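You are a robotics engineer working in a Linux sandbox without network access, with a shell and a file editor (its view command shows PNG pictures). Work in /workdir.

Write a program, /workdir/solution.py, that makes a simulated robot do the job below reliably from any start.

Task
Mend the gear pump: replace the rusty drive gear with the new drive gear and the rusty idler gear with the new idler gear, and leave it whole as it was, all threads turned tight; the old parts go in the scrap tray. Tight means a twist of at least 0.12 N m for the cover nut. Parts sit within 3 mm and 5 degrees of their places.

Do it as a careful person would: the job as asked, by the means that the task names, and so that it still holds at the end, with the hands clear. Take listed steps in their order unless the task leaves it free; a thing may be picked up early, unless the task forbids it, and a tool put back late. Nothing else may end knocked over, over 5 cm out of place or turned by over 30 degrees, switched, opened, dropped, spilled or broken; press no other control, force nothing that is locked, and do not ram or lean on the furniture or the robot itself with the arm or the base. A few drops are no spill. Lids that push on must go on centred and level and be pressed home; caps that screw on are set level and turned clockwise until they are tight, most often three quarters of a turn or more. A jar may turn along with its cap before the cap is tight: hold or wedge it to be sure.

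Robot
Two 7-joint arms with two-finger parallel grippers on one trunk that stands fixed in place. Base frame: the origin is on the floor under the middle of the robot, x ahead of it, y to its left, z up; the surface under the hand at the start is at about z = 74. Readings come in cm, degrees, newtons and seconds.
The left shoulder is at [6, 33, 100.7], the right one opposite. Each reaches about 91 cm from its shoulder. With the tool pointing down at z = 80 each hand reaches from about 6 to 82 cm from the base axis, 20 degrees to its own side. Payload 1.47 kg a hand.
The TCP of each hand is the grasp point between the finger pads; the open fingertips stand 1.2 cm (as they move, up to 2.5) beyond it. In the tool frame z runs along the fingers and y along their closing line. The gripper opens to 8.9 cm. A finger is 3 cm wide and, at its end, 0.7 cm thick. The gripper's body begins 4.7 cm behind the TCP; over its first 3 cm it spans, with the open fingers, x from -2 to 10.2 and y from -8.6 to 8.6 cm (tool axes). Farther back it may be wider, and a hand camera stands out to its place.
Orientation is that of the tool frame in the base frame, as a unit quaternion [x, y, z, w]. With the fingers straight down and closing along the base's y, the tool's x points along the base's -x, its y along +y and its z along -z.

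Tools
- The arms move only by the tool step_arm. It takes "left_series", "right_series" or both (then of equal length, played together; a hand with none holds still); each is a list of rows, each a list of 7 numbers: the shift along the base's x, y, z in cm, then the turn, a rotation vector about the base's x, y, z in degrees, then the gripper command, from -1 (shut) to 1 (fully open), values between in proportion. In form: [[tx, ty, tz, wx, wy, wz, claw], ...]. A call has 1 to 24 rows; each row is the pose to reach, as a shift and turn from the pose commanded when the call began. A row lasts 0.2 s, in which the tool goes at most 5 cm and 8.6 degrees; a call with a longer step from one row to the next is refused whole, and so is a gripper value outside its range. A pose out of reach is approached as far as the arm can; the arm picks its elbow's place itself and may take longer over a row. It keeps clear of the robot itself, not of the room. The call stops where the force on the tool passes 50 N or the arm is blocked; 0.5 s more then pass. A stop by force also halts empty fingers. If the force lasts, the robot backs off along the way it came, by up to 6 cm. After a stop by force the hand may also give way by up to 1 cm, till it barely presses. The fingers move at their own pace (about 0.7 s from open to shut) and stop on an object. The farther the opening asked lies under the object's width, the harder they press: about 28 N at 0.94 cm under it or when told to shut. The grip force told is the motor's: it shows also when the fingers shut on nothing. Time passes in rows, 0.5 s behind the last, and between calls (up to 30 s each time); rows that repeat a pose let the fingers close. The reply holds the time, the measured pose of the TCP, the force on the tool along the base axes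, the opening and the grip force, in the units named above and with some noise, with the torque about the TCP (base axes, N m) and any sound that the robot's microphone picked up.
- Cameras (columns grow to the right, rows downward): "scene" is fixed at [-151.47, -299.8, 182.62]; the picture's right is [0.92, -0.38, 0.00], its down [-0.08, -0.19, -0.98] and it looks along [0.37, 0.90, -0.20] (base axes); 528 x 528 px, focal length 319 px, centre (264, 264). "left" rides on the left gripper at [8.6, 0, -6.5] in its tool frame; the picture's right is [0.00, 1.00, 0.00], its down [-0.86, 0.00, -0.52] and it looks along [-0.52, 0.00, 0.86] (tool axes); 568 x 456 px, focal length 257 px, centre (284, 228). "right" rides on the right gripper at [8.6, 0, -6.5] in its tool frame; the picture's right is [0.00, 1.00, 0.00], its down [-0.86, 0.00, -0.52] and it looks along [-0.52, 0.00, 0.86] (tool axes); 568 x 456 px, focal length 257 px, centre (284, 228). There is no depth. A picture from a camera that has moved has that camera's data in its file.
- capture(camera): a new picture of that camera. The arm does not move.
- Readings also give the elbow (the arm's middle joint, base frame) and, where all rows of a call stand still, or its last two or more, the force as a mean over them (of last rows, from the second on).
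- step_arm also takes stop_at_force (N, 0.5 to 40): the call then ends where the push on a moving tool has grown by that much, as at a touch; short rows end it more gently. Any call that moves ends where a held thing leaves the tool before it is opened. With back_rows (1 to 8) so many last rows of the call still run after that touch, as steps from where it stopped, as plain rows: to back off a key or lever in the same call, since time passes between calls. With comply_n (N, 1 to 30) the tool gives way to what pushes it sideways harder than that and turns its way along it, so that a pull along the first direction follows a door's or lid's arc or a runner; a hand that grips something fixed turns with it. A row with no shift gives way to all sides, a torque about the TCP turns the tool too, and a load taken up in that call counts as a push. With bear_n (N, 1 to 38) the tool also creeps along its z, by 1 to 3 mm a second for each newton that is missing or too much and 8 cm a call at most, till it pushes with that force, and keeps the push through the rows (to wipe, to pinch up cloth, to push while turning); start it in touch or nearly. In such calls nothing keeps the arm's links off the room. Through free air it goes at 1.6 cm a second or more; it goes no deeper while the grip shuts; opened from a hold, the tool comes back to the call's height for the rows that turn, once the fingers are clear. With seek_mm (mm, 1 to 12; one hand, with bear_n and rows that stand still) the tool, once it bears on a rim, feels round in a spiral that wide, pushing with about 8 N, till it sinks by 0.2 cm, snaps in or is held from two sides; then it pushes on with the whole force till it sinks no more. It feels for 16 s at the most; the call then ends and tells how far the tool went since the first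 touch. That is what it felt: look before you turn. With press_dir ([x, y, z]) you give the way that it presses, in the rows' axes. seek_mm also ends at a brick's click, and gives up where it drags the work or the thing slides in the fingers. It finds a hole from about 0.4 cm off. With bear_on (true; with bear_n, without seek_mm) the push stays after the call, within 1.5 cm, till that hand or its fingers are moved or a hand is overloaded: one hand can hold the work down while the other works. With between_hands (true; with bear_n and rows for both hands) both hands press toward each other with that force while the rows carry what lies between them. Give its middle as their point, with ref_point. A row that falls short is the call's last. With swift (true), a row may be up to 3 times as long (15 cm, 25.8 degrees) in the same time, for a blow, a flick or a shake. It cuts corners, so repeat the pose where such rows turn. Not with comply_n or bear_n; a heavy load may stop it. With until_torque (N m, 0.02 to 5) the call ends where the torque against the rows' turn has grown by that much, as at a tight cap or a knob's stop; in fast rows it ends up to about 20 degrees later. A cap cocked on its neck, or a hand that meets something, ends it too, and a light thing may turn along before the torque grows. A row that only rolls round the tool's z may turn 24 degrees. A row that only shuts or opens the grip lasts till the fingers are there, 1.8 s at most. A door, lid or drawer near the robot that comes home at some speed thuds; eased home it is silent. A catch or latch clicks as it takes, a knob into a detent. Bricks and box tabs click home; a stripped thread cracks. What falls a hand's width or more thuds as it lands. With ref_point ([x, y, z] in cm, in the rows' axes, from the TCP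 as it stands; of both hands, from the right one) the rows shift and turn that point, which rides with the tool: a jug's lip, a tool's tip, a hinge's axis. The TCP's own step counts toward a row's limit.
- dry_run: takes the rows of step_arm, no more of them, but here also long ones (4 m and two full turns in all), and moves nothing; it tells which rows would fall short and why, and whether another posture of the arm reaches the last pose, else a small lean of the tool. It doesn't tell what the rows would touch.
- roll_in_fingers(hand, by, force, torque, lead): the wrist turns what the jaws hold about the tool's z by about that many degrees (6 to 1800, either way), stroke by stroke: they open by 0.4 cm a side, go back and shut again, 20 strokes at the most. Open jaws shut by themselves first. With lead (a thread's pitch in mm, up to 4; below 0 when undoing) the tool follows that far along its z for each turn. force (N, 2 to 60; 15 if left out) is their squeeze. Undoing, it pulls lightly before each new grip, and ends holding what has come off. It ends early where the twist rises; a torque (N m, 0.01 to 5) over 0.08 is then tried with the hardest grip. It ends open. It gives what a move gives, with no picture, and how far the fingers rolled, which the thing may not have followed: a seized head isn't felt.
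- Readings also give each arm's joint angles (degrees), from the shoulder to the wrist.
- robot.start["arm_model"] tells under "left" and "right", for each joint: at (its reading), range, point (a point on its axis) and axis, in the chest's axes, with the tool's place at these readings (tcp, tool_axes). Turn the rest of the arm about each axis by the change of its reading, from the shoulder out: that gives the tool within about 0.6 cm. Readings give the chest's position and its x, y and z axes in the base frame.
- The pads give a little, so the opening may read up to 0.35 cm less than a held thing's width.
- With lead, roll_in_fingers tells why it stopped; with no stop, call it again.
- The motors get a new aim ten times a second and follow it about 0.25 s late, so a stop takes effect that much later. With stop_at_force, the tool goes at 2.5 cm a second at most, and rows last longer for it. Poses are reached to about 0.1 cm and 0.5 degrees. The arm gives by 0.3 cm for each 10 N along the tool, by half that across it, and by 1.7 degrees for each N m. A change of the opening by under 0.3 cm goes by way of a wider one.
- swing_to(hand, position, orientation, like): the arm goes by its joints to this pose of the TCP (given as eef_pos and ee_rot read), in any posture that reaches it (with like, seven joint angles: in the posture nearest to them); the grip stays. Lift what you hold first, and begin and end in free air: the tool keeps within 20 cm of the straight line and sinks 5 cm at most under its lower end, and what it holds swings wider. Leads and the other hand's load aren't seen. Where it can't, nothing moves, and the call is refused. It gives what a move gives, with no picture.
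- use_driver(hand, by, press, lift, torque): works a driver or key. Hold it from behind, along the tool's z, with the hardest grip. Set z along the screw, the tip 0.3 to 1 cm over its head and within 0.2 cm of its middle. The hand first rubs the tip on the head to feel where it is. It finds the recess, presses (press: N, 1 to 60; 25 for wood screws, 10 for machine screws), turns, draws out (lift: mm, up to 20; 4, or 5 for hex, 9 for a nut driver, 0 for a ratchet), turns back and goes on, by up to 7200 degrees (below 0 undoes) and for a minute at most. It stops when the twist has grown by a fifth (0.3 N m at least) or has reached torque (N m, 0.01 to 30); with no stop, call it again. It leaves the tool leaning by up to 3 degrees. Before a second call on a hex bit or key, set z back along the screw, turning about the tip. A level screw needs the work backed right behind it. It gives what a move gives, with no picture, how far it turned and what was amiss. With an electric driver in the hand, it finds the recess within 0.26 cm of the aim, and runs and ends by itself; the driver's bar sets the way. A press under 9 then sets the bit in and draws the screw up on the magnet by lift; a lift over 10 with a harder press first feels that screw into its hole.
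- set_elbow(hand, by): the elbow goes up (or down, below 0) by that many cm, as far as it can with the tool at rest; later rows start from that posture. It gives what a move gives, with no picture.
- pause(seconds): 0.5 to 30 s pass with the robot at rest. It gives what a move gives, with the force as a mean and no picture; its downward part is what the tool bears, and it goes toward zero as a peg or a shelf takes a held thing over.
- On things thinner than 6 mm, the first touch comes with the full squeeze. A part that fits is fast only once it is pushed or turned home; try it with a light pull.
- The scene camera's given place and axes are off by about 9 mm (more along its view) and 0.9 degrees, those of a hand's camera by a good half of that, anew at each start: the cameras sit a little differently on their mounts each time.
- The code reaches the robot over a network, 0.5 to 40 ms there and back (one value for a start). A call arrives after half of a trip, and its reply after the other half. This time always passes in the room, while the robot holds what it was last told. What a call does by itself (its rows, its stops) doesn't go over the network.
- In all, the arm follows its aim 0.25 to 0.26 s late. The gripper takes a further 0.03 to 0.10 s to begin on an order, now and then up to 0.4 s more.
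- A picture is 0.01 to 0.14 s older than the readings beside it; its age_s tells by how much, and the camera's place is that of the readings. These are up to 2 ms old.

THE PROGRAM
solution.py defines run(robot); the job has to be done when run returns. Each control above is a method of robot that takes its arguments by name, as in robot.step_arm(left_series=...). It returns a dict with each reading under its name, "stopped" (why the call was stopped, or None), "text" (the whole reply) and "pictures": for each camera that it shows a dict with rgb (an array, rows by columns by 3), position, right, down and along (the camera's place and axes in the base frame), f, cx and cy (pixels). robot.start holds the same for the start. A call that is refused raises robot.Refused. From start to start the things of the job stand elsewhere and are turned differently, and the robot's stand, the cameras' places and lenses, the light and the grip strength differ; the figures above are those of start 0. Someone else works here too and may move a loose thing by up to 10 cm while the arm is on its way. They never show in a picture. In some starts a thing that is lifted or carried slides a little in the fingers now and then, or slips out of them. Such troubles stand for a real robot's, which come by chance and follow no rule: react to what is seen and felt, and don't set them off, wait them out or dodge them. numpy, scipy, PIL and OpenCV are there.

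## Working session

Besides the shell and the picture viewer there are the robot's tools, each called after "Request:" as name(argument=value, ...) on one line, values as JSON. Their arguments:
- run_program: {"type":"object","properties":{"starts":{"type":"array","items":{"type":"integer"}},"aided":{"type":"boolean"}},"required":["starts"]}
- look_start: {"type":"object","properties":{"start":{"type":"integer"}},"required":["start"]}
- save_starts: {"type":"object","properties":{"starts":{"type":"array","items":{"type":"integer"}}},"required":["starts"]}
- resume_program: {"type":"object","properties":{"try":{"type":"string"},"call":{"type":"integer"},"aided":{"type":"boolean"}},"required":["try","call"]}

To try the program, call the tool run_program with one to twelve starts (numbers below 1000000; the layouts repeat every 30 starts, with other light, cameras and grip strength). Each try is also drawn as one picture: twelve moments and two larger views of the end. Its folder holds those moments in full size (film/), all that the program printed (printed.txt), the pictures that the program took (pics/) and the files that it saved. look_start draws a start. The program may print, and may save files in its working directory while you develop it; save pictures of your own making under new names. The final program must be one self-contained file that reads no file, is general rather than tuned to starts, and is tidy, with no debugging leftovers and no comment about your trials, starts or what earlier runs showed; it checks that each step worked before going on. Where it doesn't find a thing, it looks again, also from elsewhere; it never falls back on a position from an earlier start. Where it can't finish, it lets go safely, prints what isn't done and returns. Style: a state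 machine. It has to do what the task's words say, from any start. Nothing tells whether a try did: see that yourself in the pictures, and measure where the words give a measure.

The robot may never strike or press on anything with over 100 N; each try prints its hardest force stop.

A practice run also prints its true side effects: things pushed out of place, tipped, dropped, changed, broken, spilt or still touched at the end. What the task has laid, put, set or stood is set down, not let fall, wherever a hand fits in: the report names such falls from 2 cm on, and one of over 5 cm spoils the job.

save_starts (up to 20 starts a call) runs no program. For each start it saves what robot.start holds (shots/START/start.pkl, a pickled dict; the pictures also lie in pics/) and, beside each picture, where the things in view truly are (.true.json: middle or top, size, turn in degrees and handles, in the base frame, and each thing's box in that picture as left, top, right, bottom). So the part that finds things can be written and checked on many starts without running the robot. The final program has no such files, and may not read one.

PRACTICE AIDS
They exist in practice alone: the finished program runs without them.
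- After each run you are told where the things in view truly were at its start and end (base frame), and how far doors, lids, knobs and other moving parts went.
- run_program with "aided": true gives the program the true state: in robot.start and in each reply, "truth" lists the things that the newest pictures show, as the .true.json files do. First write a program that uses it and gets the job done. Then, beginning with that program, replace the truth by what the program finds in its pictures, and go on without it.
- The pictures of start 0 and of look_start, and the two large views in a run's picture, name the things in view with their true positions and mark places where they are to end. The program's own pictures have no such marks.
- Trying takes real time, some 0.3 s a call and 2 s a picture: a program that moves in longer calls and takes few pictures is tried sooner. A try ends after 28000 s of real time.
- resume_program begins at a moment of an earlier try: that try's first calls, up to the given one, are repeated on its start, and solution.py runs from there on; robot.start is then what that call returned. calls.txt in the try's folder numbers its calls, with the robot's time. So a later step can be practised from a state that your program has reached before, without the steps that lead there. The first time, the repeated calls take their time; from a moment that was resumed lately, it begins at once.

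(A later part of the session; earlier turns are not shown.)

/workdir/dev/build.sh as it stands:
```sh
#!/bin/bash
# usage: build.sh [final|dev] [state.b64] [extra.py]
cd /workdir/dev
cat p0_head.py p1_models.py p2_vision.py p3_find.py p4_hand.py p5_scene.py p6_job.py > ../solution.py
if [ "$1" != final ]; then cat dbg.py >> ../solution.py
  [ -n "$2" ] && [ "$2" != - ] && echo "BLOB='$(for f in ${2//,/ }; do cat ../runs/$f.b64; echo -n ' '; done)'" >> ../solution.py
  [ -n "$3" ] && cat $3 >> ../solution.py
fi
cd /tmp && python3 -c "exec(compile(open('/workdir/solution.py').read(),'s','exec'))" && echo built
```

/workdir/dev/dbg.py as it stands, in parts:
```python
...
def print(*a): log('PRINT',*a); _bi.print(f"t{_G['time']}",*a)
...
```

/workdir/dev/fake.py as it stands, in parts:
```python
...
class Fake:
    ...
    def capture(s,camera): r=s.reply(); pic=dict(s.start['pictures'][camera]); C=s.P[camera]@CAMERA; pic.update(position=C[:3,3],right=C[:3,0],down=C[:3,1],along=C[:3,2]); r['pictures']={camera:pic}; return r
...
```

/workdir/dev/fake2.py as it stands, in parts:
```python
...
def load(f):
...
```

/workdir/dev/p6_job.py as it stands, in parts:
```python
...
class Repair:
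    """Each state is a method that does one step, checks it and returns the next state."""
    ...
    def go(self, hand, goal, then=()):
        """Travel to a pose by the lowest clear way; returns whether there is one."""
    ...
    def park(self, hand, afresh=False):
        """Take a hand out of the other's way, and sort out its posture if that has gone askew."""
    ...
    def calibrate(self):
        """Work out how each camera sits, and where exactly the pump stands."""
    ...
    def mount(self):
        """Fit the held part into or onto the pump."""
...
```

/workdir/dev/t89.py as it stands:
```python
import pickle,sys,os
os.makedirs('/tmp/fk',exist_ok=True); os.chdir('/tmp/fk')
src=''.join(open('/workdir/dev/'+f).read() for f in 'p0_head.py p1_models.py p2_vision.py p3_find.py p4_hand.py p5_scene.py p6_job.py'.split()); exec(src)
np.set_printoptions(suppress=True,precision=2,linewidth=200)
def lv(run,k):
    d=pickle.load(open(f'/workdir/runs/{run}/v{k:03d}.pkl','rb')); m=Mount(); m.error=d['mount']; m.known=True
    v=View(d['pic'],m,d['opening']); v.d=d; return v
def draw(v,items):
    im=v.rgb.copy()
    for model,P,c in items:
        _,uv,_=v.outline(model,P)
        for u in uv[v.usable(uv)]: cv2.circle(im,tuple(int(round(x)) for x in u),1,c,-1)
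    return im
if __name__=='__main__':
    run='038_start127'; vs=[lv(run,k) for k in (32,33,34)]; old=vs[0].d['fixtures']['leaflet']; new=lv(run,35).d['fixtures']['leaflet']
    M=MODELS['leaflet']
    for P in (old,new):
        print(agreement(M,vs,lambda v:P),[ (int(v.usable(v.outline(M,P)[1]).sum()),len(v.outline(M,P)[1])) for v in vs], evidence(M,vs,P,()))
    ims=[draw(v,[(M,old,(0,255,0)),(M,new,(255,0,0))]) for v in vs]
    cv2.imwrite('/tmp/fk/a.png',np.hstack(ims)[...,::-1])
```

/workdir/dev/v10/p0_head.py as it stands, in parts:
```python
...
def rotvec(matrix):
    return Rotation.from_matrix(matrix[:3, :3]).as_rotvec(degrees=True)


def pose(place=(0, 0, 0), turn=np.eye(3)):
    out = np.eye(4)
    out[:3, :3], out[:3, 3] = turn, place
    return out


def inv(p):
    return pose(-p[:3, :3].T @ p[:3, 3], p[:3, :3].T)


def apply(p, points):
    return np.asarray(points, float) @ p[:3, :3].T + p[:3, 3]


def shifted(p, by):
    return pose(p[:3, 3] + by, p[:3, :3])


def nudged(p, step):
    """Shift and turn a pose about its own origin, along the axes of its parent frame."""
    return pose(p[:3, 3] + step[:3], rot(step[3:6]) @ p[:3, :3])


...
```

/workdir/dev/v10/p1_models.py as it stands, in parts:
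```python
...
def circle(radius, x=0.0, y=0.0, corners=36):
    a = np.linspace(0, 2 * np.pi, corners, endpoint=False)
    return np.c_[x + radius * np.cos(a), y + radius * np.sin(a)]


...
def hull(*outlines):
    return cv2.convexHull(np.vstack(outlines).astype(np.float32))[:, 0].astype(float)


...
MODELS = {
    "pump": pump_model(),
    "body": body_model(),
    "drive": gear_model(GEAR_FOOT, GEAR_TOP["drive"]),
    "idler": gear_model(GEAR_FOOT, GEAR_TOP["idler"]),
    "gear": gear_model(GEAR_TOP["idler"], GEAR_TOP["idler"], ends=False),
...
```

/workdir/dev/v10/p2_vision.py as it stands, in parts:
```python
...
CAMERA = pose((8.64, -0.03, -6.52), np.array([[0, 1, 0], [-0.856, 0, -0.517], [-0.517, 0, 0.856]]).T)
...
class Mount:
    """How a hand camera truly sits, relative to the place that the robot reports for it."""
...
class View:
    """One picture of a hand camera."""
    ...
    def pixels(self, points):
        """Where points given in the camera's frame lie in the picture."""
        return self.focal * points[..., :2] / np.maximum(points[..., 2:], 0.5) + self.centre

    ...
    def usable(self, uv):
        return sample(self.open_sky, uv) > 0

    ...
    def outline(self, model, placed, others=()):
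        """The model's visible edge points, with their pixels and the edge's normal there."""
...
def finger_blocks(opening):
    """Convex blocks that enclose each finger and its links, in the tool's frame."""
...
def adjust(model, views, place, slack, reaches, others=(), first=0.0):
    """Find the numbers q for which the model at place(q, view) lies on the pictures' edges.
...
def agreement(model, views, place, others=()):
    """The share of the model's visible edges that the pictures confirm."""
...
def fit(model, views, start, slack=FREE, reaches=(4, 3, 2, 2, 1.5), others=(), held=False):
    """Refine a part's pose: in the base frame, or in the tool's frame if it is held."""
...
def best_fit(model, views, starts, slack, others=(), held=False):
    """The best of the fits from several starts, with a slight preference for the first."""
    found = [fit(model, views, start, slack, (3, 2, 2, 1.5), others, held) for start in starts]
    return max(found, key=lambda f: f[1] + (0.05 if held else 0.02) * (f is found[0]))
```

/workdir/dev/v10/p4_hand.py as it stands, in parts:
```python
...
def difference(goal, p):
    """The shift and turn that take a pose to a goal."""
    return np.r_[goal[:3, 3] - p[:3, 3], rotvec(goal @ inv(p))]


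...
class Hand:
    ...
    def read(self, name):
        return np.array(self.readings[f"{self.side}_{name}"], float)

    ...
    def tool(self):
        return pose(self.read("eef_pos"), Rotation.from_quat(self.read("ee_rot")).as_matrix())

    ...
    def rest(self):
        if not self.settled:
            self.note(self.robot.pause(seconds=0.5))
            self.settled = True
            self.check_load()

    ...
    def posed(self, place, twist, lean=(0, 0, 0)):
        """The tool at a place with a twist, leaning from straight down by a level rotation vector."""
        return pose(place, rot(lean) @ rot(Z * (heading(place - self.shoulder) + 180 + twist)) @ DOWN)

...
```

```bash
cd /workdir/dev; sed -n 1,56p dbg.py | cut -c1-260; cat > t95.py <<'E'
exec(open('/workdir/dev/t89.py').read().split("if __name__")[0])
import glob
for f in sorted(glob.glob('/workdir/shots/*/start.pkl'))[:60]:
    s=pickle.load(open(f,'rb')); out=[]
    for side in ('left','right'):
        p=s['pictures'][side]; T=pose(s[side+'_eef_pos'],Rotation.from_quat(s[side+'_ee_rot']).as_matrix())
        C=pose(p['position'],np.array([p['right'],p['down'],p['along']]).T)
        E=inv(CAMERA)@inv(T)@C; out.append((E[:3,3],rotvec(E),round(p['f'],1)))
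    print(f.split('/')[-2],*out[0],*out[1])
E
python3 t95.py
```

```text
# ---- dev harness
import pickle as _pk, time as _tm, base64 as _b64, zlib as _zl, traceback as _tb, builtins as _bi, resource as _rs
np.set_printoptions(suppress=True,precision=2,linewidth=200)
_T0=_tm.time(); _LOG=open('log.txt','w'); _G={'calls':0,'time':0,'pics':0,'truth':None,'job':None}
def log(*a): _LOG.write(f"[{_G['calls']:3d} t{_G['time']:6.1f} r{_tm.time()-_T0:4.0f}] "+' '.join(map(str,a))+'\n'); _LOG.flush()
def print(*a): log('PRINT',*a); _bi.print(f"t{_G['time']}",*a)
def pv(P): return f"{P[:3,3]} {rotvec(P).round(1)}"
class _Proxy:
    def __init__(s,r): s._r=r; s.start=r.start; s.Refused=r.Refused
    def __getattr__(s,n):
        f=getattr(s._r,n)
        def g(**k):
            if n=='step_arm' and len(k)==1 and globals().get('SLIP'):
                (key,rows),=k.items(); H=getattr(_G['job'],key[:-7])
                if H.part and _G.get('fresh') and len(rows)>2 and _G.get('state') in('set_aside','scrap','mount'):
                    _G['fresh']=False; rng=_G.setdefault('rng',np.random.default_rng(int(abs(s.start['left_eef_pos'][0])*100)+globals().get('SEED',0)))
                    if rng.random()<SLIP.get(H.part.kind,0) and _G.get('nslip',{}).get(id(H.part),0)<2:
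                        _G.setdefault('nslip',{}); _G['nslip'][id(H.part)]=_G['nslip'].get(id(H.part),0)+1
                        at=min(int(rng.integers(0,len(rows))),21); rows=(rows+rows[-1:]*2)[:at+3]
                        rows=[r[:6]+[-1 if i<at else 2*(H.grip.width+1.0)/8.9-1] for i,r in enumerate(rows)]
                        log('INJECT',H.part.name,'row',at,'of',len(k[key])); f(**{key:rows}); _G['calls']+=2
                        r=f(**{key:[[0,0,0,0,0,0,-1]]*2}); r['stopped']='injected'; _G['time']=r['time']; return r
            try: r=f(**k)
            except s.Refused as e:
                log('REFUSED',n,e); raise
            finally: _G['calls']+=1
            if n=='dry_run':
                if 'every row is in reach' not in r: log('   dry',str(r)[:160])
                return r
            _G['time']=r.get('time',_G['time'])
            if n=='capture':
                _G['truth']=r.get('truth'); return r
            side=k.get('hand') or ('left' if 'left_series' in k else 'right' if 'right_series' in k else None)
            if side:
                o={a:b for a,b in k.items() if 'series' not in a and a not in('hand','like','position','orientation')}
                snd=[f'{a}={b}' for a,b in r.items() if 'sound' in a or 'heard' in a]
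                log(f"   {n[:5]} {side[0]} n{len(k.get(side+'_series',[]))}",o or '',np.array(r[side+'_eef_pos']),'F',r.get(side+'_mean force',r[side+'_contact_force']),'T',r[side+'_wrist_torque'],'op',r[side+'_opening'],r[side+'_gripper_force'],'j',np.round(r
            if 'seek_mm' in k: log('   TEXT',r['text'][:400].replace('\n',' | '))
            return r
        return g
def _wrap(cls,name,after):
    f=getattr(cls,name)
    def g(s,*a,**k):
        r=f(s,*a,**k); after(s,r,*a,**k); return r
    g.__name__=name; setattr(cls,name,g)
_look=Hand.look
def _look2(s):
    v=_look(s); _G['pics']+=1; v.n=_G['pics']; j=_G['job']
    pic={'rgb':v.rgb,'f':v.focal,'cx':v.centre[0]+.5,'cy':v.centre[1]+.5,'position':v.reported[:3,3],'right':v.reported[:3,0],'down':v.reported[:3,1],'along':v.reported[:3,2]}
    _pk.dump({'pic':pic,'cam':s.side,'opening':v.opening,'truth':_G['truth'],'mount':s.mount.error,'pump':j.scene.pump,'fixtures':dict(j.scene.fixtures),'level':j.scene.level,'parts':[(p.name,p.kind,p.where,p.pose) for p in j.scene.parts]},open(f"v{v.n:03d}.pk
    log('  LOOK',v.n,s.side,'aim-tool',difference(s.aim,s.tool)); return v
Hand.look=_look2
def _truth(name):
    return ' | '.join(f"{t['centre']} y{t['yaw']} t{t['tilt']}" for t in (_G['truth'] or []) if t['name']==name)
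_bf=best_fit
0 [ 0.   -0.02 -0.04] [ 0.02 -0.02 -0.01] 256.6 [-0.06 -0.02  0.06] [ 0.01 -0.04 -0.03] 256.6
1 [-0.03  0.02  0.01] [-0.01  0.08  0.06] 256.6 [-0.05  0.05  0.09] [-0.04  0.09  0.06] 256.6
10 [0.05 0.06 0.  ] [ 0.03  0.01 -0.03] 256.6 [0.1  0.02 0.04] [ 0.04 -0.03  0.01] 256.6
11 [0.03 0.07 0.02] [-0.06  0.01  0.05] 256.6 [0.1  0.04 0.06] [-0.05  0.    0.04] 256.6
12 [0.   0.   0.01] [-0.07  0.09 -0.06] 256.6 [-0.06  0.03  0.08] [-0.05  0.08 -0.08] 256.6
13 [ 0.05 -0.   -0.01] [-0.09  0.01 -0.01] 256.6 [ 0.06 -0.1   0.02] [-0.13 -0.01 -0.02] 256.6
14 [ 0.06 -0.01  0.01] [ 0.04 -0.02  0.05] 256.6 [ 0.13 -0.02  0.05] [ 0.03  0.01 -0.04] 256.6
15 [-0.01 -0.04 -0.01] [-0.05 -0.   -0.04] 256.6 [-0.06 -0.01  0.07] [ 0.   -0.02 -0.02] 256.6
16 [ 0.    0.01 -0.  ] [0.02 0.07 0.03] 256.6 [0.07 0.04 0.07] [0.02 0.07 0.  ] 256.6
17 [ 0.04 -0.01 -0.01] [ 0.06  0.   -0.  ] 256.6 [-0.02 -0.06  0.02] [ 0.01  0.   -0.02] 256.6
18 [ 0.03 -0.02 -0.  ] [-0.02  0.02 -0.2 ] 256.6 [-0.02 -0.06  0.01] [ 0.   0.  -0.2] 256.6
19 [-0.02  0.02  0.02] [-0.01  0.02 -0.1 ] 256.6 [0.   0.01 0.08] [-0.04  0.   -0.09] 256.6
2 [0.06 0.   0.01] [-0.05  0.01 -0.15] 256.6 [ 0.08 -0.06  0.01] [-0.01 -0.05 -0.11] 256.6
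20 [ 0.04  0.   -0.02] [-0.02  0.05  0.17] 256.6 [-0.09 -0.08  0.05] [-0.03  0.06  0.1 ] 256.6
21 [0.05 0.02 0.01] [ 0.04 -0.04 -0.01] 256.6 [ 0.14 -0.04  0.05] [ 0.   -0.05 -0.  ] 256.6
22 [-0.   -0.01 -0.01] [ 0.1   0.09 -0.04] 256.6 [-0.07 -0.04  0.05] [ 0.12  0.09 -0.02] 256.6
23 [ 0.05 -0.03  0.01] [ 0.09  0.06 -0.01] 256.6 [ 0.1  -0.02  0.04] [0.15 0.02 0.01] 256.6
24 [0.06 0.   0.05] [0.02 0.05 0.05] 256.6 [ 0.09 -0.02  0.05] [0.04 0.03 0.09] 256.6
25 [0.05 0.02 0.02] [-0.03  0.07  0.07] 256.6 [0.08 0.06 0.09] [-0.02  0.05  0.08] 256.6
26 [0.03 0.02 0.04] [-0.04 -0.02 -0.16] 256.6 [0.08 0.01 0.08] [-0.04 -0.   -0.13] 256.6
27 [ 0.01 -0.01  0.02] [-0.03 -0.01 -0.11] 256.6 [ 0.   -0.    0.08] [ 0.01 -0.03 -0.09] 256.6
28 [0.04 0.03 0.02] [0.02 0.03 0.04] 256.6 [0.09 0.01 0.08] [-0.   -0.05  0.13] 256.6
29 [0.01 0.02 0.05] [ 0.   -0.03 -0.01] 256.6 [0.06 0.03 0.09] [-0.01 -0.04 -0.  ] 256.6
3 [ 0.03  0.02 -0.01] [ 0.11 -0.07  0.  ] 256.6 [0.01 0.05 0.09] [ 0.06 -0.08  0.02] 256.6
4 [ 0.02 -0.02  0.  ] [-0.01  0.05  0.09] 256.6 [-0.03 -0.    0.04] [-0.04  0.04  0.03] 256.6
5 [ 0.    0.01 -0.  ] [-0.02 -0.06 -0.03] 256.6 [-0.02 -0.01  0.09] [-0.02 -0.05 -0.04] 256.6
6 [0.11 0.02 0.01] [-0.08 -0.03  0.12] 256.6 [ 0.1  -0.05  0.03] [-0.07 -0.04  0.06] 256.6
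7 [0.02 0.04 0.03] [ 0.05  0.02 -0.05] 256.6 [0.11 0.02 0.06] [ 0.11 -0.03 -0.04] 256.6
8 [0.04 0.02 0.01] [0.04 0.04 0.  ] 256.6 [-0.    0.05  0.08] [0.03 0.02 0.01] 256.6
9 [ 0.01  0.01 -0.01] [ 0.05  0.01 -0.02] 256.6 [-0.02  0.06  0.09] [-0.   -0.02 -0.02] 256.6
```

Request:
save_starts(starts=[145])

```text
shots/145: start.pkl, pics/000_scene.true.json, pics/000_right.true.json, pics/000_left.true.json
```

```bash
cd /workdir/dev; ls ../runs/040_start145 | grep -v -E "pkl|b64"; for r in 040_start145 040_start146 040_start143; do echo $r; grep -v dry ../runs/$r/log.txt | grep -A14 "STATE pick_up pump cover" | head -24 | cut -c1-210; done
```

```text
calls.txt
film
film.png
log.txt
pics
printed.txt
solution.py
040_start145
[153 t 297.9 r 429] STATE pick_up pump cover rss 341
[155 t 300.9 r 432]    step_ l n12  [51.06  3.76 89.01] F [0.7, 0.3, 1.1] T [-0.04, 0.01, 0.03] op 8.87 0.0 j [51, 18, -20, 108, 8, 55, -62] 
[155 t 300.9 r 432]   GRIP left width 5.6 mounts True lean in part 0 twist,lean -57.0 0.0 gaps 0.75
[156 t 302.1 r 433]    step_ l n1  [51.13  3.67 88.12] F [0.1, -0.4, -0.1] T [0.02, -0.02, -0.02] op 7.06 0.0 j [51, 19, -20, 108, 8, 54, -62] 
[157 t 304.7 r 435]    step_ l n10 {'stop_at_force': 6} [50.93  3.53 83.62] F [0.8, 0.1, 0.1] T [-0.01, 0.01, 0.02] op 7.06 0.0 j [50, 23, -18, 111, 10, 48, -63] 
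[158 t 305.8 r 438]    step_ l n2  [50.97  3.52 83.63] F [0.2, 0.02, 0.41] T [-0.15, 0.0, -0.02] op 5.58 20.6 j [50, 23, -18, 111, 10, 48, -63] 
[159 t 308.4 r 443]    step_ l n10 {'stop_at_force': 15} [50.93  3.69 88.63] F [0.2, 0.0, -2.9] T [-0.01, -0.02, 0.02] op 5.58 20.7 j [50, 18, -19, 108, 7, 54, -62] 
[159 t 308.4 r 443] STATE set_aside pump cover rss 341
[161 t 311.0 r 448]    step_ l n9  [55.81 29.09 90.09] F [-0.1, 0.4, -2.6] T [0.07, 0.0, -0.01] op 5.58 21.0 j [40, 12, -37, 116, 9, 55, -32] 
[163 t 312.0 r 450]   LOOK 23 left aim-tool [ 0.23 -0.07 -0.28 -0.06 -0.22  0.27]
[163 t 312.0 r 450]   REFIT pump cover held score 0.48 change [-0.18 -0.02 -0.25] [-0.2  0.7  0.2] mid [55.8  29.06 88.68] y59.7 t0.5 TRUE  0.0s
[163 t 312.0 r 450]   SLID
[165 t 313.2 r 453]    step_ l n1  [56.07 28.87 89.87] F [0.4, 0.1, -2.5] T [-0.01, 0.03, 0.02] op 5.58 21.5 j [40, 13, -37, 115, 9, 55, -32] 
[167 t 314.2 r 455]   LOOK 24 left aim-tool [ 0.13 -0.01 -0.16 -0.13 -0.03  0.16]
[167 t 314.2 r 455]   REFIT pump cover held score 0.56 change [-0.07 -0.02  0.04] [ 0.1  0.1 -0.1] mid [56.   28.95 88.4 ] y59.8 t0.1 TRUE  0.0s
--
[383 t 630.6 r 877] STATE pick_up pump cover rss 385
[385 t 633.6 r 880]    step_ l n10  [55.8  28.9  82.04] F [0.1, 0.4, 0.0] T [0.02, -0.01, -0.01] op 8.9 0.0 j [-4, 18, 9, 121, -4, 42, -23] 
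[385 t 633.6 r 880]   GRIP left width 5.6 mounts True lean in part 0 twist,lean -26.0 0.0 gaps 0.5
[387 t 634.6 r 881]   LOOK 58 left aim-tool [ 0.2   0.17 -0.13 -0.09  0.09  0.17]
[387 t 634.6 r 881]   REFIT pump cover  score 0.52 change [ 0.12 -0.03 -0.01] [ 0.   0.  -0.9] mid [56.13 28.96 74.8 ] y58.7 t0.0 TRUE  0.1s
[388 t 635.6 r 882]    step_ l n1  [55.89 28.95 80.89] F [0.4, 0.2, 0.2] T [0.0, -0.05, 0.02] op 7.08 0.1 j [-4, 19, 9, 121, -5, 40, -23] 
[389 t 638.1 r 884]    step_ l n10 {'stop_at_force': 6} [56.06 28.85 76.36] F [0.0, -0.2, -0.4] T [0.04, 0.0, -0.03] op 7.08 0.1 j [-3, 25, 8, 121, -6, 34, -22] 
[390 t 639.4 r 886]    step_ l n2  [56.07 28.86 76.37] F [0.16, 0.38, 0.18] T [-0.07, -0.02, -0.06] op 5.64 20.9 j [-3, 25, 8, 121, -6, 34, -22] 
040_start146
[153 t 289.0 r 426] STATE pick_up pump cover rss 342
[155 t 292.6 r 429]    step_ l n9  [56.03  8.62 89.4 ] F [0.9, -0.7, -0.5] T [0.03, 0.01, 0.0] op 8.82 0.0 j [34, 21, -9, 103, 4, 57, -66] 
[155 t 292.6 r 429]   GRIP left width 5.6 mounts True lean in part 0 twist,lean -64.0 0.0 gaps 0.75
[156 t 293.3 r 430]    step_ l n1  [55.94  8.59 88.39] F [0.4, -0.4, 0.4] T [0.01, -0.01, 0.01] op 7.04 0.1 j [34, 21, -9, 104, 4, 55, -66] 
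[157 t 295.8 r 432]    step_ l n10 {'stop_at_force': 6} [55.96  8.44 83.8 ] F [0.4, -0.4, -0.8] T [-0.01, -0.01, -0.01] op 7.04 0.0 j [33, 25, -8, 106, 4, 49, -66] 
[158 t 297.1 r 436]    step_ l n2  [55.97  8.44 83.81] F [0.03, -0.11, 0.05] T [-0.14, 0.0, 0.02] op 5.59 27.7 j [33, 25, -8, 106, 4, 49, -66] 
[159 t 299.6 r 441]    step_ l n10 {'stop_at_force': 15} [55.99  8.46 88.84] F [0.3, 0.5, -2.0] T [0.02, 0.02, -0.01] op 5.59 27.9 j [33, 21, -8, 103, 3, 56, -66] 
[159 t 299.6 r 441] STATE set_aside pump cover rss 342
[161 t 303.2 r 447]    step_ l n14  [53.02 34.98 90.11] F [0.2, 0.8, -2.6] T [-0.01, 0.0, 0.0] op 5.59 28.1 j [31, 5, -34, 123, 4, 52, 55] 
[163 t 304.2 r 450]   LOOK 25 left aim-tool [-0.01  0.07 -0.11  0.14  0.21  0.1 ]
[163 t 304.2 r 450]   REFIT pump cover held score 0.59 change [-0.07 -0.03  0.04] [-0.3  0.8  0.1] mid [52.93 34.78 88.51] y149.8 t0.9 TRUE  0.0s
[163 t 304.2 r 450]   PLACE [53.   35.   74.15] tilt 0 twist,lean 58.0 0.0 cam 0.0
[164 t 309.8 r 459]    step_ l n24 {'stop_at_force': 5} [53.12 34.98 78.06] F [-1.0, 0.3, -2.4] T [0.01, -0.01, -0.02] op 5.59 27.8 j [26, 20, -28, 128, 17, 35, 45] 
[165 t 312.0 r 462]    step_ l n16 {'stop_at_force': 3} [53.1  35.08 76.48] F [-0.1, -0.5, -2.4] T [0.01, 0.03, 0.01] op 5.59 27.8 j [25, 23, -27, 128, 19, 33, 44] stopped in row 9 (left hand): FORCE; lies on t
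[166 t 313.2 r 463]    step_ l n2  [53.11 35.08 76.49] F [-0.08, -0.04, -0.45] T [-0.02, -0.03, -0.01] op 7.07 0.0 j [25, 23, -27, 128, 19, 33, 44] 
--
[271 t 472.8 r 672] STATE pick_up pump cover rss 342
[273 t 476.9 r 676]    step_ l n15  [53.1  34.9  82.16] F [-0.2, -0.1, 0.6] T [-0.02, -0.01, 0.01] op 8.86 0.1 j [-6, 13, 4, 127, -1, 40, 58] 
[273 t 476.9 r 676]   GRIP left width 5.6 mounts True lean in part 0 twist,lean 57.0 0.0 gaps 0.48
[275 t 477.9 r 678]   LOOK 41 left aim-tool [ 0.02  0.19 -0.11 -0.    0.    0.16]
[275 t 477.9 r 678]   REFIT pump cover  score 0.47 change [ 0.07 -0.14 -0.  ] [-0.   0.   0.8] mid [53.15 34.89 74.95] y150.7 t0.3 TRUE  0.1s
[276 t 479.2 r 679]    step_ l n1  [53.18 34.74 81.1 ] F [1.1, 0.5, 0.3] T [0.01, 0.0, 0.01] op 7.08 0.1 j [-6, 14, 4, 128, -1, 38, 60] 
[277 t 481.8 r 681]    step_ l n10 {'stop_at_force': 6} [53.22 34.89 76.5 ] F [-0.1, 0.2, -0.4] T [0.0, 0.0, -0.02] op 7.08 0.1 j [-6, 20, 3, 128, -2, 31, 60] 
[278 t 482.9 r 683]    step_ l n2  [53.19 34.89 76.48] F [0.06, -0.05, 0.31] T [0.12, -0.08, -0.01] op 5.61 28.4 j [-6, 20, 3, 128, -2, 31, 60] 
040_start143
[147 t 293.1 r 424] STATE pick_up pump cover rss 342
[149 t 297.4 r 427]    step_ l n14  [50.89  8.34 89.51] F [0.0, 0.4, -0.7] T [0.03, 0.0, -0.03] op 8.89 0.1 j [51, 13, -23, 114, 6, 54, -66] 
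[149 t 297.4 r 427]   GRIP left width 5.6 mounts True lean in part 0 twist,lean -61.0 0.0 gaps 0.75
[150 t 299.4 r 428]    step_ l n1  [50.92  8.4  88.49] F [-0.5, -0.1, 1.3] T [0.0, 0.04, -0.01] op 7.08 0.1 j [50, 14, -23, 114, 7, 52, -66] 
[151 t 301.9 r 430]    step_ l n10 {'stop_at_force': 6} [50.95  8.46 83.96] F [-0.7, 0.8, -0.6] T [-0.01, -0.02, -0.02] op 7.08 0.1 j [49, 19, -22, 117, 9, 46, -68] 
[152 t 303.6 r 436]    step_ l n2  [50.95  8.47 83.97] F [0.13, 0.02, 0.28] T [0.01, 0.04, 0.02] op 5.59 28.2 j [49, 19, -22, 117, 9, 46, -68] 
[153 t 306.1 r 440]    step_ l n10 {'stop_at_force': 15} [51.07  8.54 88.85] F [0.2, -0.5, -3.7] T [-0.01, -0.01, 0.01] op 5.59 28.1 j [49, 14, -22, 114, 6, 53, -66] 
[153 t 306.1 r 440] STATE set_aside pump cover rss 342
[155 t 308.6 r 445]    step_ l n9  [51.56 42.6  90.35] F [-0.3, -0.6, -2.4] T [0.02, 0.02, -0.03] op 5.59 28.4 j [27, 5, -40, 124, 3, 53, -44] 
[157 t 309.6 r 447]   LOOK 21 left aim-tool [-0.06 -0.07 -0.18 -0.25 -0.05  0.13]
[157 t 309.6 r 448]   REFIT pump cover held score 0.51 change [-0.02 -0.04 -0.03] [-0.   0.9  0.1] mid [51.53 42.57 88.71] y59.9 t0.7 TRUE  0.0s
[157 t 309.6 r 448]   PLACE [51.5  42.5  74.18] tilt 0 twist,lean -42.0 0.0 cam -0.0
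[158 t 315.1 r 456]    step_ l n24 {'stop_at_force': 5} [51.48 42.5  78.23] F [0.4, 0.2, -2.8] T [0.03, 0.05, 0.05] op 5.59 27.8 j [24, 21, -36, 129, 21, 36, -57] 
[159 t 317.2 r 459]    step_ l n16 {'stop_at_force': 3} [51.53 42.41 76.67] F [-0.9, -0.2, -2.9] T [0.0, 0.0, -0.01] op 5.59 28.2 j [24, 24, -35, 129, 24, 34, -59] stopped in row 8 (left hand): FORCE; lies on t
[160 t 318.4 r 460]    step_ l n2  [51.59 42.41 76.67] F [-0.01, 0.16, -0.43] T [0.0, -0.01, 0.0] op 7.05 0.0 j [24, 24, -35, 129, 24, 34, -59] 
--
[305 t 551.0 r 769] STATE pick_up pump cover rss 372
[307 t 554.7 r 771]    step_ l n10  [51.35 42.36 82.24] F [-0.5, 0.8, -0.1] T [-0.01, 0.01, 0.0] op 8.9 0.0 j [32, 16, -44, 128, 16, 41, -53] 
[307 t 554.7 r 771]   GRIP left width 5.6 mounts True lean in part 0 twist,lean -42.0 0.0 gaps 0.49
[309 t 555.7 r 773]   LOOK 42 left aim-tool [ 0.17  0.05 -0.21 -0.28 -0.16  0.14]
[309 t 555.7 r 773]   REFIT pump cover  score 0.47 change [ 0.    0.12 -0.  ] [ 0.   0.  -0.5] mid [51.51 42.54 74.98] y59.3 t0.3 TRUE  0.1s
[310 t 557.1 r 774]    step_ l n1  [51.38 42.36 81.16] F [-0.6, 0.1, -0.6] T [0.02, -0.01, -0.01] op 7.08 0.0 j [31, 18, -43, 129, 18, 40, -55] 
[311 t 560.4 r 777]    step_ l n10 {'stop_at_force': 6} [51.25 42.81 76.71] F [-1.0, -0.4, 0.5] T [-0.03, 0.01, -0.01] op 7.08 0.1 j [26, 24, -37, 129, 25, 34, -61] 
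[312 t 561.5 r 779]    step_ l n2  [51.27 42.78 76.73] F [0.44, -0.04, 0.12] T [-0.06, -0.09, -0.04] op 5.61 27.7 j [26, 24, -37, 129, 25, 34, -60] 
```

```bash
cd /workdir/dev; python3 - <<'E'
import json
for t in json.load(open('/workdir/shots/145/pics/000_left.true.json')): print(t)
E
cat > t96.py <<'E'
exec(open('/workdir/dev/t89.py').read().split("if __name__")[0])
run='040_start145'
m=Mount(); 
def lv2(k):
    d=pickle.load(open(f'/workdir/runs/{run}/v{k:03d}.pkl','rb')); v=View(d['pic'],m,d['opening']); v.d=d; return v
vs=[lv2(k) for k in (7,8,9,10,6)]
pump=vs[0].d['pump']
P,s=calibrate(vs,pump); print(P[:3,3],s,m.error[:3,3],rotvec(m.error))
for v in vs: print(agreement(MODELS['pump'],[v],lambda v:P), difference(fit(MODELS['pump'],[v],P)[0],P))
m.known=True
model=MODELS['pump']
e0=m.error.copy()
for dq in ([0,0,0,0,0,0],[0,-0.32,0.2,0,0,0],[0,-0.6,0.4,0,0,0],[0,-0.6,0.4,-1,0,0],[0,-0.6,0.4,1,0,0]):
    m.error=np.eye(4)
    def place(q, view): return view.camera @ inv(view.camera @ nudged(np.eye(4), q[:6])) @ nudged(pump, q[6:])
    first=np.r_[e0[:3,3],rotvec(e0),np.zeros(6)]+np.r_[dq,np.zeros(6)]
    q,sc=adjust(model,vs,place,[0.5, 0.5, 0.8, 1, 1, 1, 1, 1, 0.3, 0.01, 0.01, 5],(6,5,4,4,3,3,2,2,1.5,1.5),first=first); print(q,sc)
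m.error=e0
for k in range(17,64):
    v=lv2(k)
    if v.d['cam']!='left': continue
    H=[(n,kd,p) for n,kd,w,p in v.d['parts'] if w=='hand']
    if H:
        n,kd,p=H[0]; r=best_fit(MODELS[kd],[v],[p,shifted(p,(-.17,0,-.3))],(0.3,0.05,0.3,.5,.5,.5),held=True)
        print(k,n,p[:3,3],r[0][:3,3],round(r[1],2))
E
python3 t96.py
```

```text
time_s
things
[50.99  3.55 74.01] 0.7498415067966722 [-0.14  0.94 -0.29] [0.36 0.05 0.38]
0.7599852195388388 [ 0.02 -0.   -0.06 -0.15 -0.11 -0.01]
0.750623080725805 [-0.    0.    0.05 -0.02  0.21 -0.03]
0.6894052039122577 [ 0.06 -0.01 -0.07  0.22 -0.43  0.39]
0.7627875174611902 [-0.01 -0.01  0.08 -0.02 -0.31 -0.06]
0.7967906368236595 [ 0.02 -0.04 -0.06 -0.23  0.13  0.17]
[-0.14  0.93 -0.28  0.35  0.05  0.38  0.06 -0.03  0.   -0.   -0.    0.14] 0.7498506719165725
[-0.14  0.94 -0.29  0.36  0.06  0.38  0.06 -0.03  0.   -0.   -0.    0.14] 0.7498954767643581
[-0.14  0.94 -0.29  0.36  0.06  0.38  0.06 -0.03  0.   -0.   -0.    0.13] 0.749812645752763
[-0.14  0.94 -0.28  0.36  0.06  0.38  0.06 -0.03  0.   -0.   -0.    0.14] 0.7505962468914981
[-0.39  0.24 -0.24  0.8   0.34  0.63 -0.    0.06  0.18 -0.    0.    0.22] 0.18031043624999263
18 cover nut [0.07 0.   2.83] [-0.15 -0.04  2.69] 0.5
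20 cover nut [-0.    0.    2.81] [-0.2  -0.04  2.44] 0.61
21 cover nut [-0.12 -0.04  2.35] [-0.17 -0.05  2.4 ] 0.6
22 cover nut [-0.24 -0.05  2.57] [-0.26 -0.04  2.59] 0.67
23 pump cover [-0.03  0.    2.32] [-0.27 -0.03  2.11] 0.53
24 pump cover [-0.21 -0.02  2.07] [-0.29 -0.05  2.12] 0.57
25 wear plate [-0.06  0.    2.38] [-0.26 -0.03  2.18] 0.56
26 wear plate [-0.24 -0.02  2.15] [-0.32 -0.06  2.24] 0.63
27 rusty drive gear [0.12 0.   4.17] [-0.12 -0.05  3.94] 0.48
28 rusty drive gear [-0.27 -0.02  4.19] [-0.25 -0.03  4.16] 0.45
29 rusty drive gear [-0.27 -0.02  4.19] [ 0.1  -0.03  3.75] 0.36
30 rusty drive gear [ 0.08 -0.04  4.04] [ 0.09 -0.04  4.03] 0.48
32 rusty idler gear [0.02 0.   3.77] [-0.18 -0.04  3.49] 0.38
33 rusty idler gear [-0.36 -0.01  3.81] [-0.28 -0.03  3.73] 0.37
36 new drive gear [-0.65 -0.    4.22] [-0.8  -0.04  3.92] 0.45
37 new drive gear [-0.72 -0.03  3.8 ] [-0.76 -0.04  3.84] 0.44
40 new idler gear [-0.17  0.    3.73] [-0.34 -0.05  3.37] 0.37
41 new idler gear [-0.33 -0.05  3.36] [-0.37 -0.06  3.4 ] 0.44
46 new idler gear [-0.02  0.    3.69] [-0.31 -0.07  3.54] 0.4
47 new idler gear [-0.25 -0.06  3.31] [-0.3  -0.07  3.39] 0.45
52 new idler gear [-0.03  0.    3.86] [-0.29 -0.01  3.69] 0.49
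53 new idler gear [-0.22 -0.02  3.52] [-0.28 -0.03  3.62] 0.49
56 wear plate [-0.19  0.    2.55] [-0.42 -0.04  2.46] 0.57
59 pump cover [-0.01  0.    2.37] [-0.21 -0.02  2.22] 0.46
62 cover nut [0.   0.   2.85] [-0.28 -0.02  2.68] 0.54
63 cover nut [-0.1  -0.02  2.59] [-0.19 -0.02  2.67] 0.49
```

```bash
cd /workdir/dev; cat > t97.py <<'E'
exec(open('/workdir/dev/t89.py').read().split("if __name__")[0])
ims=[]
for run,k in (('040_start145',23),('040_start146',25),('040_start145',62)):
    v=lv(run,k); im=cv2.resize(v.rgb,None,fx=3,fy=3,interpolation=cv2.INTER_CUBIC)
    im=(255*(im/255.)**0.6).astype(np.uint8)
    tc=inv(CAMERA@v.mount.error)
    for b in finger_blocks(v.opening)[:2]:
        cv2.polylines(im,[np.round((hull(v.pixels(apply(tc,b)))+.5)*3-.5).astype(np.int32)],True,(255,0,0),1)
    n,kd,P=[(n,kd,p) for n,kd,w,p in v.d['parts'] if w=='hand'][0]
    _,uv,_=v.outline(MODELS[kd],v.tool@P)
    for u in uv[v.usable(uv)]: cv2.circle(im,tuple(int(round((x+.5)*3-.5)) for x in u),2,(0,255,0),-1)
    ims.append(im[450:1300,520:1180])
cv2.imwrite('/tmp/fk/a.png',np.hstack(ims)[...,::-1])
E
python3 t97.py
```

```text
(no output)
```

View /tmp/fk/a.png

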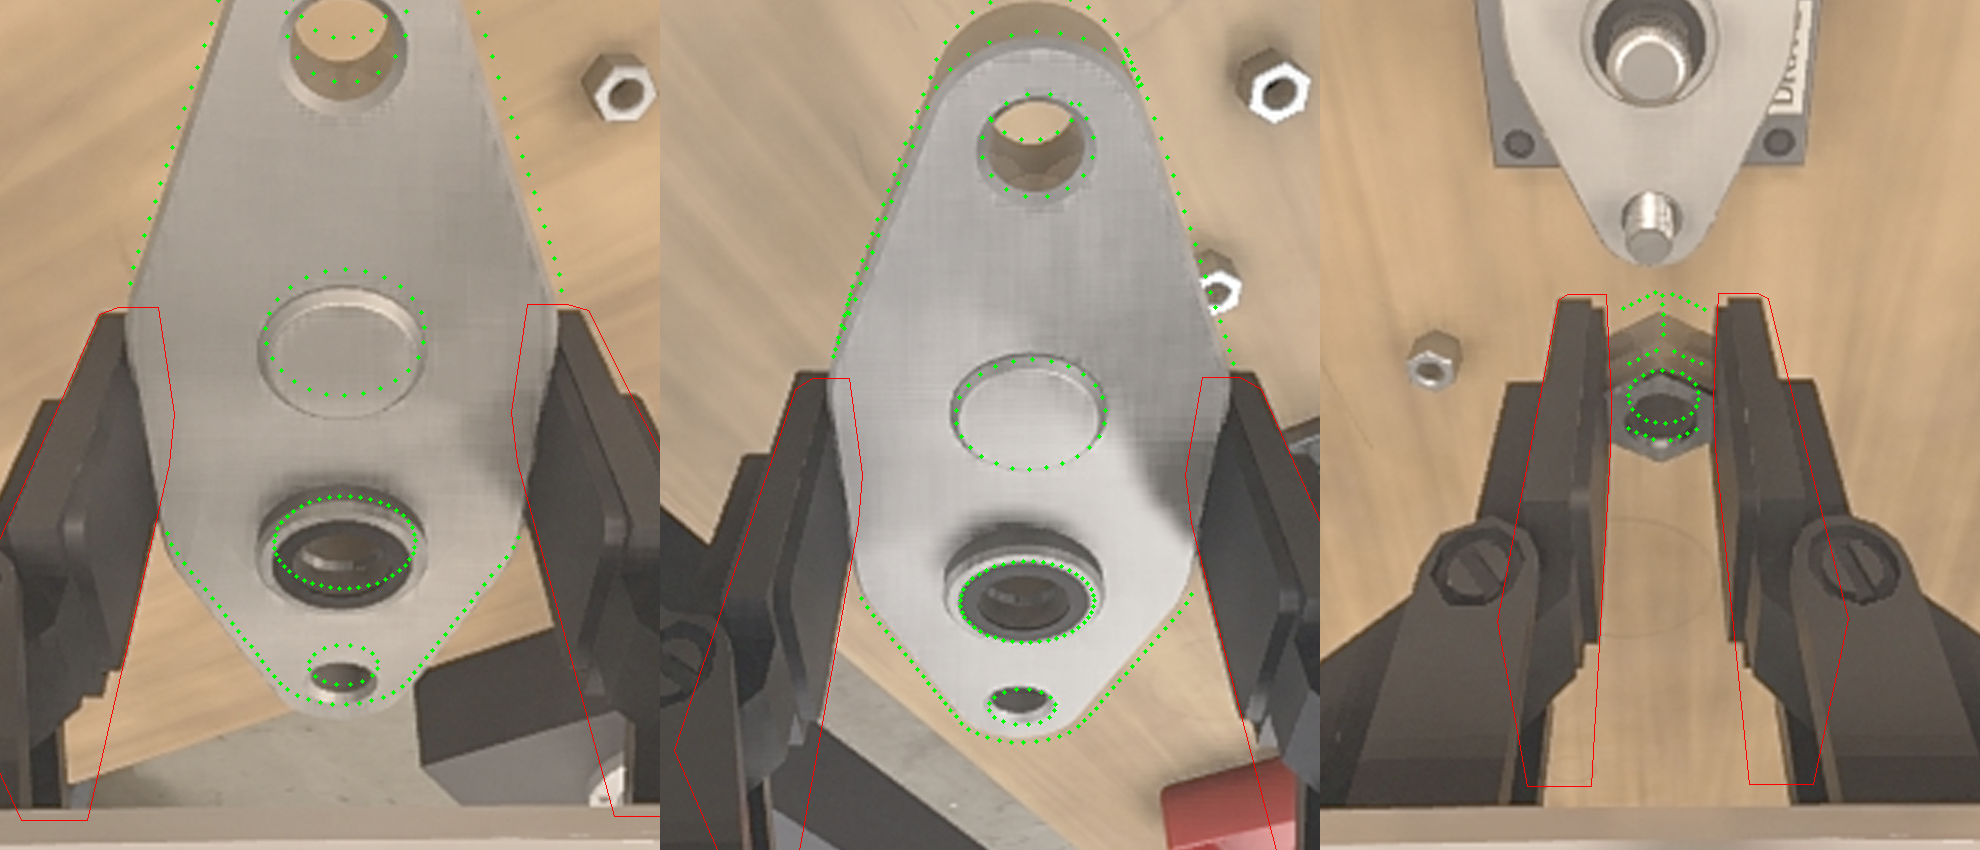

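```bash
cd /workdir/dev; python3 t95.py | grep -E "^145"; python3 - <<'E'
import json,pickle
import numpy as np
d=json.load(open('/workdir/shots/145/pics/000_left.true.json'))
for t in d['things']: print({k:t[k] for k in t if k!='box'})
s=pickle.load(open('/workdir/shots/145/start.pkl','rb'))
print(s['text']); print({k:v for k,v in s['pictures']['left'].items() if k!='rgb'})
E
ls ../runs/040_start145/pics | head -20; head -30 ../runs/040_start145/calls.txt
```

```text
145 [ 0.02 -0.31  0.01] [ 0.02  0.06 -0.05] 256.6 [ 0.07 -0.09  0.04] [-0.    0.05 -0.02] 256.6
{'name': 'new drive gear', 'centre': [50.6, -25.3, 78.7], 'size': [4.1, 4.1, 9.5], 'yaw': 6.0, 'tilt': 0, 'foot_top_z': [74.0, 83.5]}
{'name': 'new idler gear', 'centre': [62.0, 5.9, 77.4], 'size': [4.1, 4.1, 6.8], 'yaw': 10.0, 'tilt': 0, 'foot_top_z': [74.0, 80.8]}
{'name': 'wear plate', 'centre': [51.0, 3.5, 80.9], 'size': [14.2, 5.6, 0.8], 'yaw': -90.0, 'tilt': 0, 'foot_top_z': [80.5, 81.3]}
{'name': 'pump cover', 'centre': [51.0, 3.5, 82.4], 'size': [14.2, 5.6, 2.1], 'yaw': -90.0, 'tilt': 0, 'foot_top_z': [81.3, 83.4]}
{'name': 'cover nut', 'centre': [51.0, 9.3, 83.7], 'size': [1.7, 2.0, 1.5], 'yaw': -90.0, 'tilt': 0, 'foot_top_z': [82.9, 84.4]}
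{'name': 'cover nut', 'centre': [51.0, -2.3, 83.7], 'size': [1.7, 2.0, 1.5], 'yaw': -90.0, 'tilt': 0, 'foot_top_z': [82.9, 84.4]}
{'name': 'rusty drive gear', 'centre': [51.0, 5.3, 80.3], 'size': [4.1, 4.1, 9.5], 'yaw': -90.0, 'tilt': 0, 'foot_top_z': [75.6, 85.1]}
{'name': 'scrap', 'top': [40.0, -22.5, 74.4], 'size': [17.4, 12.4], 'yaw': -90.0}
{'name': 'scrap tray', 'centre': [40.0, -22.5, 75.7], 'size': [18.0, 13.0, 3.5], 'yaw': -90.0, 'tilt': 0, 'foot_top_z': [74.0, 77.5]}
time: 0.0
left_eef_pos: [38.04, 9.26, 109.58]
left_ee_rot: [0.0, 1.0, 0.0, 0.0]
left_contact_force: [0.3, -0.2, -0.3]
left_wrist_torque: [-0.02, -0.02, 0.01]
left_opening: 8.87
left_gripper_force: 0.1
left_joint angles: [49.7, -15.5, -11.1, 111.5, -3.0, 83.7, -140.7]
left_elbow: [4.98, 35.98, 130.34]
right_eef_pos: [45.46, -26.79, 103.05]
right_ee_rot: [0.0, 1.0, 0.0, 0.0]
right_contact_force: [-0.3, 0.0, 0.1]
right_wrist_torque: [-0.01, 0.04, 0.03]
right_opening: 8.89
right_gripper_force: 0.0
right_joint angles: [92.3, -45.5, -60.7, 119.5, -38.5, 87.6, -137.1]
right_elbow: [11.09, -52.04, 123.1]
chest position: [-0.01, -0.02, 100.72]
chest axes: [[1.0, 0.0004, 0.0], [-0.0004, 1.0, 0.0], [0.0, 0.0, 1.0]]
head pan, tilt: [-7.5, 46.7]
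{'position': array([ 29.14,   9.25, 115.93]), 'right': array([-1.3e-03,  1.0e+00,  5.0e-04]), 'down': array([0.8562, 0.0009, 0.5167]), 'along': array([ 0.5167,  0.0011, -0.8562]), 'f': 256.6, 'cx': 284.0, 'cy': 228.0, 'age_s': 0.08}
000_left.json
000_left.png
000_right.json
000_right.png
000_scene.json
000_scene.png
012_right.json
012_right.png
016_right.json
016_right.png
021_right.json
021_right.png
025_right.json
025_right.png
030_right.json
030_right.png
037_left.json
037_left.png
042_left.json
042_left.png
1 6.0 s swing_to
2 6.0 s dry_run
3 9.6 s step_arm
4 10.9 s set_elbow
5 12.1 s swing_to
6 12.1 s dry_run
7 16.2 s step_arm
8 17.3 s pause
9 17.3 s capture
10 17.4 s dry_run
11 20.1 s step_arm
12 21.1 s pause
13 21.1 s capture
14 21.2 s dry_run
15 23.9 s step_arm
16 24.9 s pause
17 24.9 s capture
18 25.0 s dry_run
19 26.8 s step_arm
20 27.8 s pause
21 27.9 s capture
22 27.9 s dry_run
23 30.4 s step_arm
24 31.4 s pause
25 31.4 s capture
26 32.6 s dry_run
27 37.5 s step_arm
28 37.6 s dry_run
29 41.3 s step_arm
30 42.3 s pause
```

```bash
cd /workdir/dev; cat > x8.py <<'E'
def run(robot):
    R=Repair(robot); out=[]
    def E(h,p,rd):
        T=pose(rd[h.side+'_eef_pos'],Rotation.from_quat(rd[h.side+'_ee_rot']).as_matrix())
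        C=pose(p['position'],np.array([p['right'],p['down'],p['along']]).T)
        e=inv(CAMERA)@inv(T)@C; return np.r_[e[:3,3],rotvec(e)]
    for h in R.hands: _bi.print('start',h.side,E(h,robot.start['pictures'][h.side],robot.start))
    for h in R.hands: R.park(h,afresh=True)
    for h in R.hands:
        for x,y,z,tw in ((45,20,102,-140),(55,5,98,0),(55,5,98,90),(40,35,100,-60),(60,30,100,140)):
            R.go(h,h.posed(np.array([x,y*h.sign,z],float),tw*h.sign)); h.rest()
            r=robot.capture(camera=h.side)
            _bi.print(h.side,E(h,r['pictures'][h.side],h.readings), E(h,r['pictures'][h.side],r) if h.side+'_eef_pos' in r else list(r))
        R.park(h)
E
./build.sh dev - x8.py
```

```text
built
```

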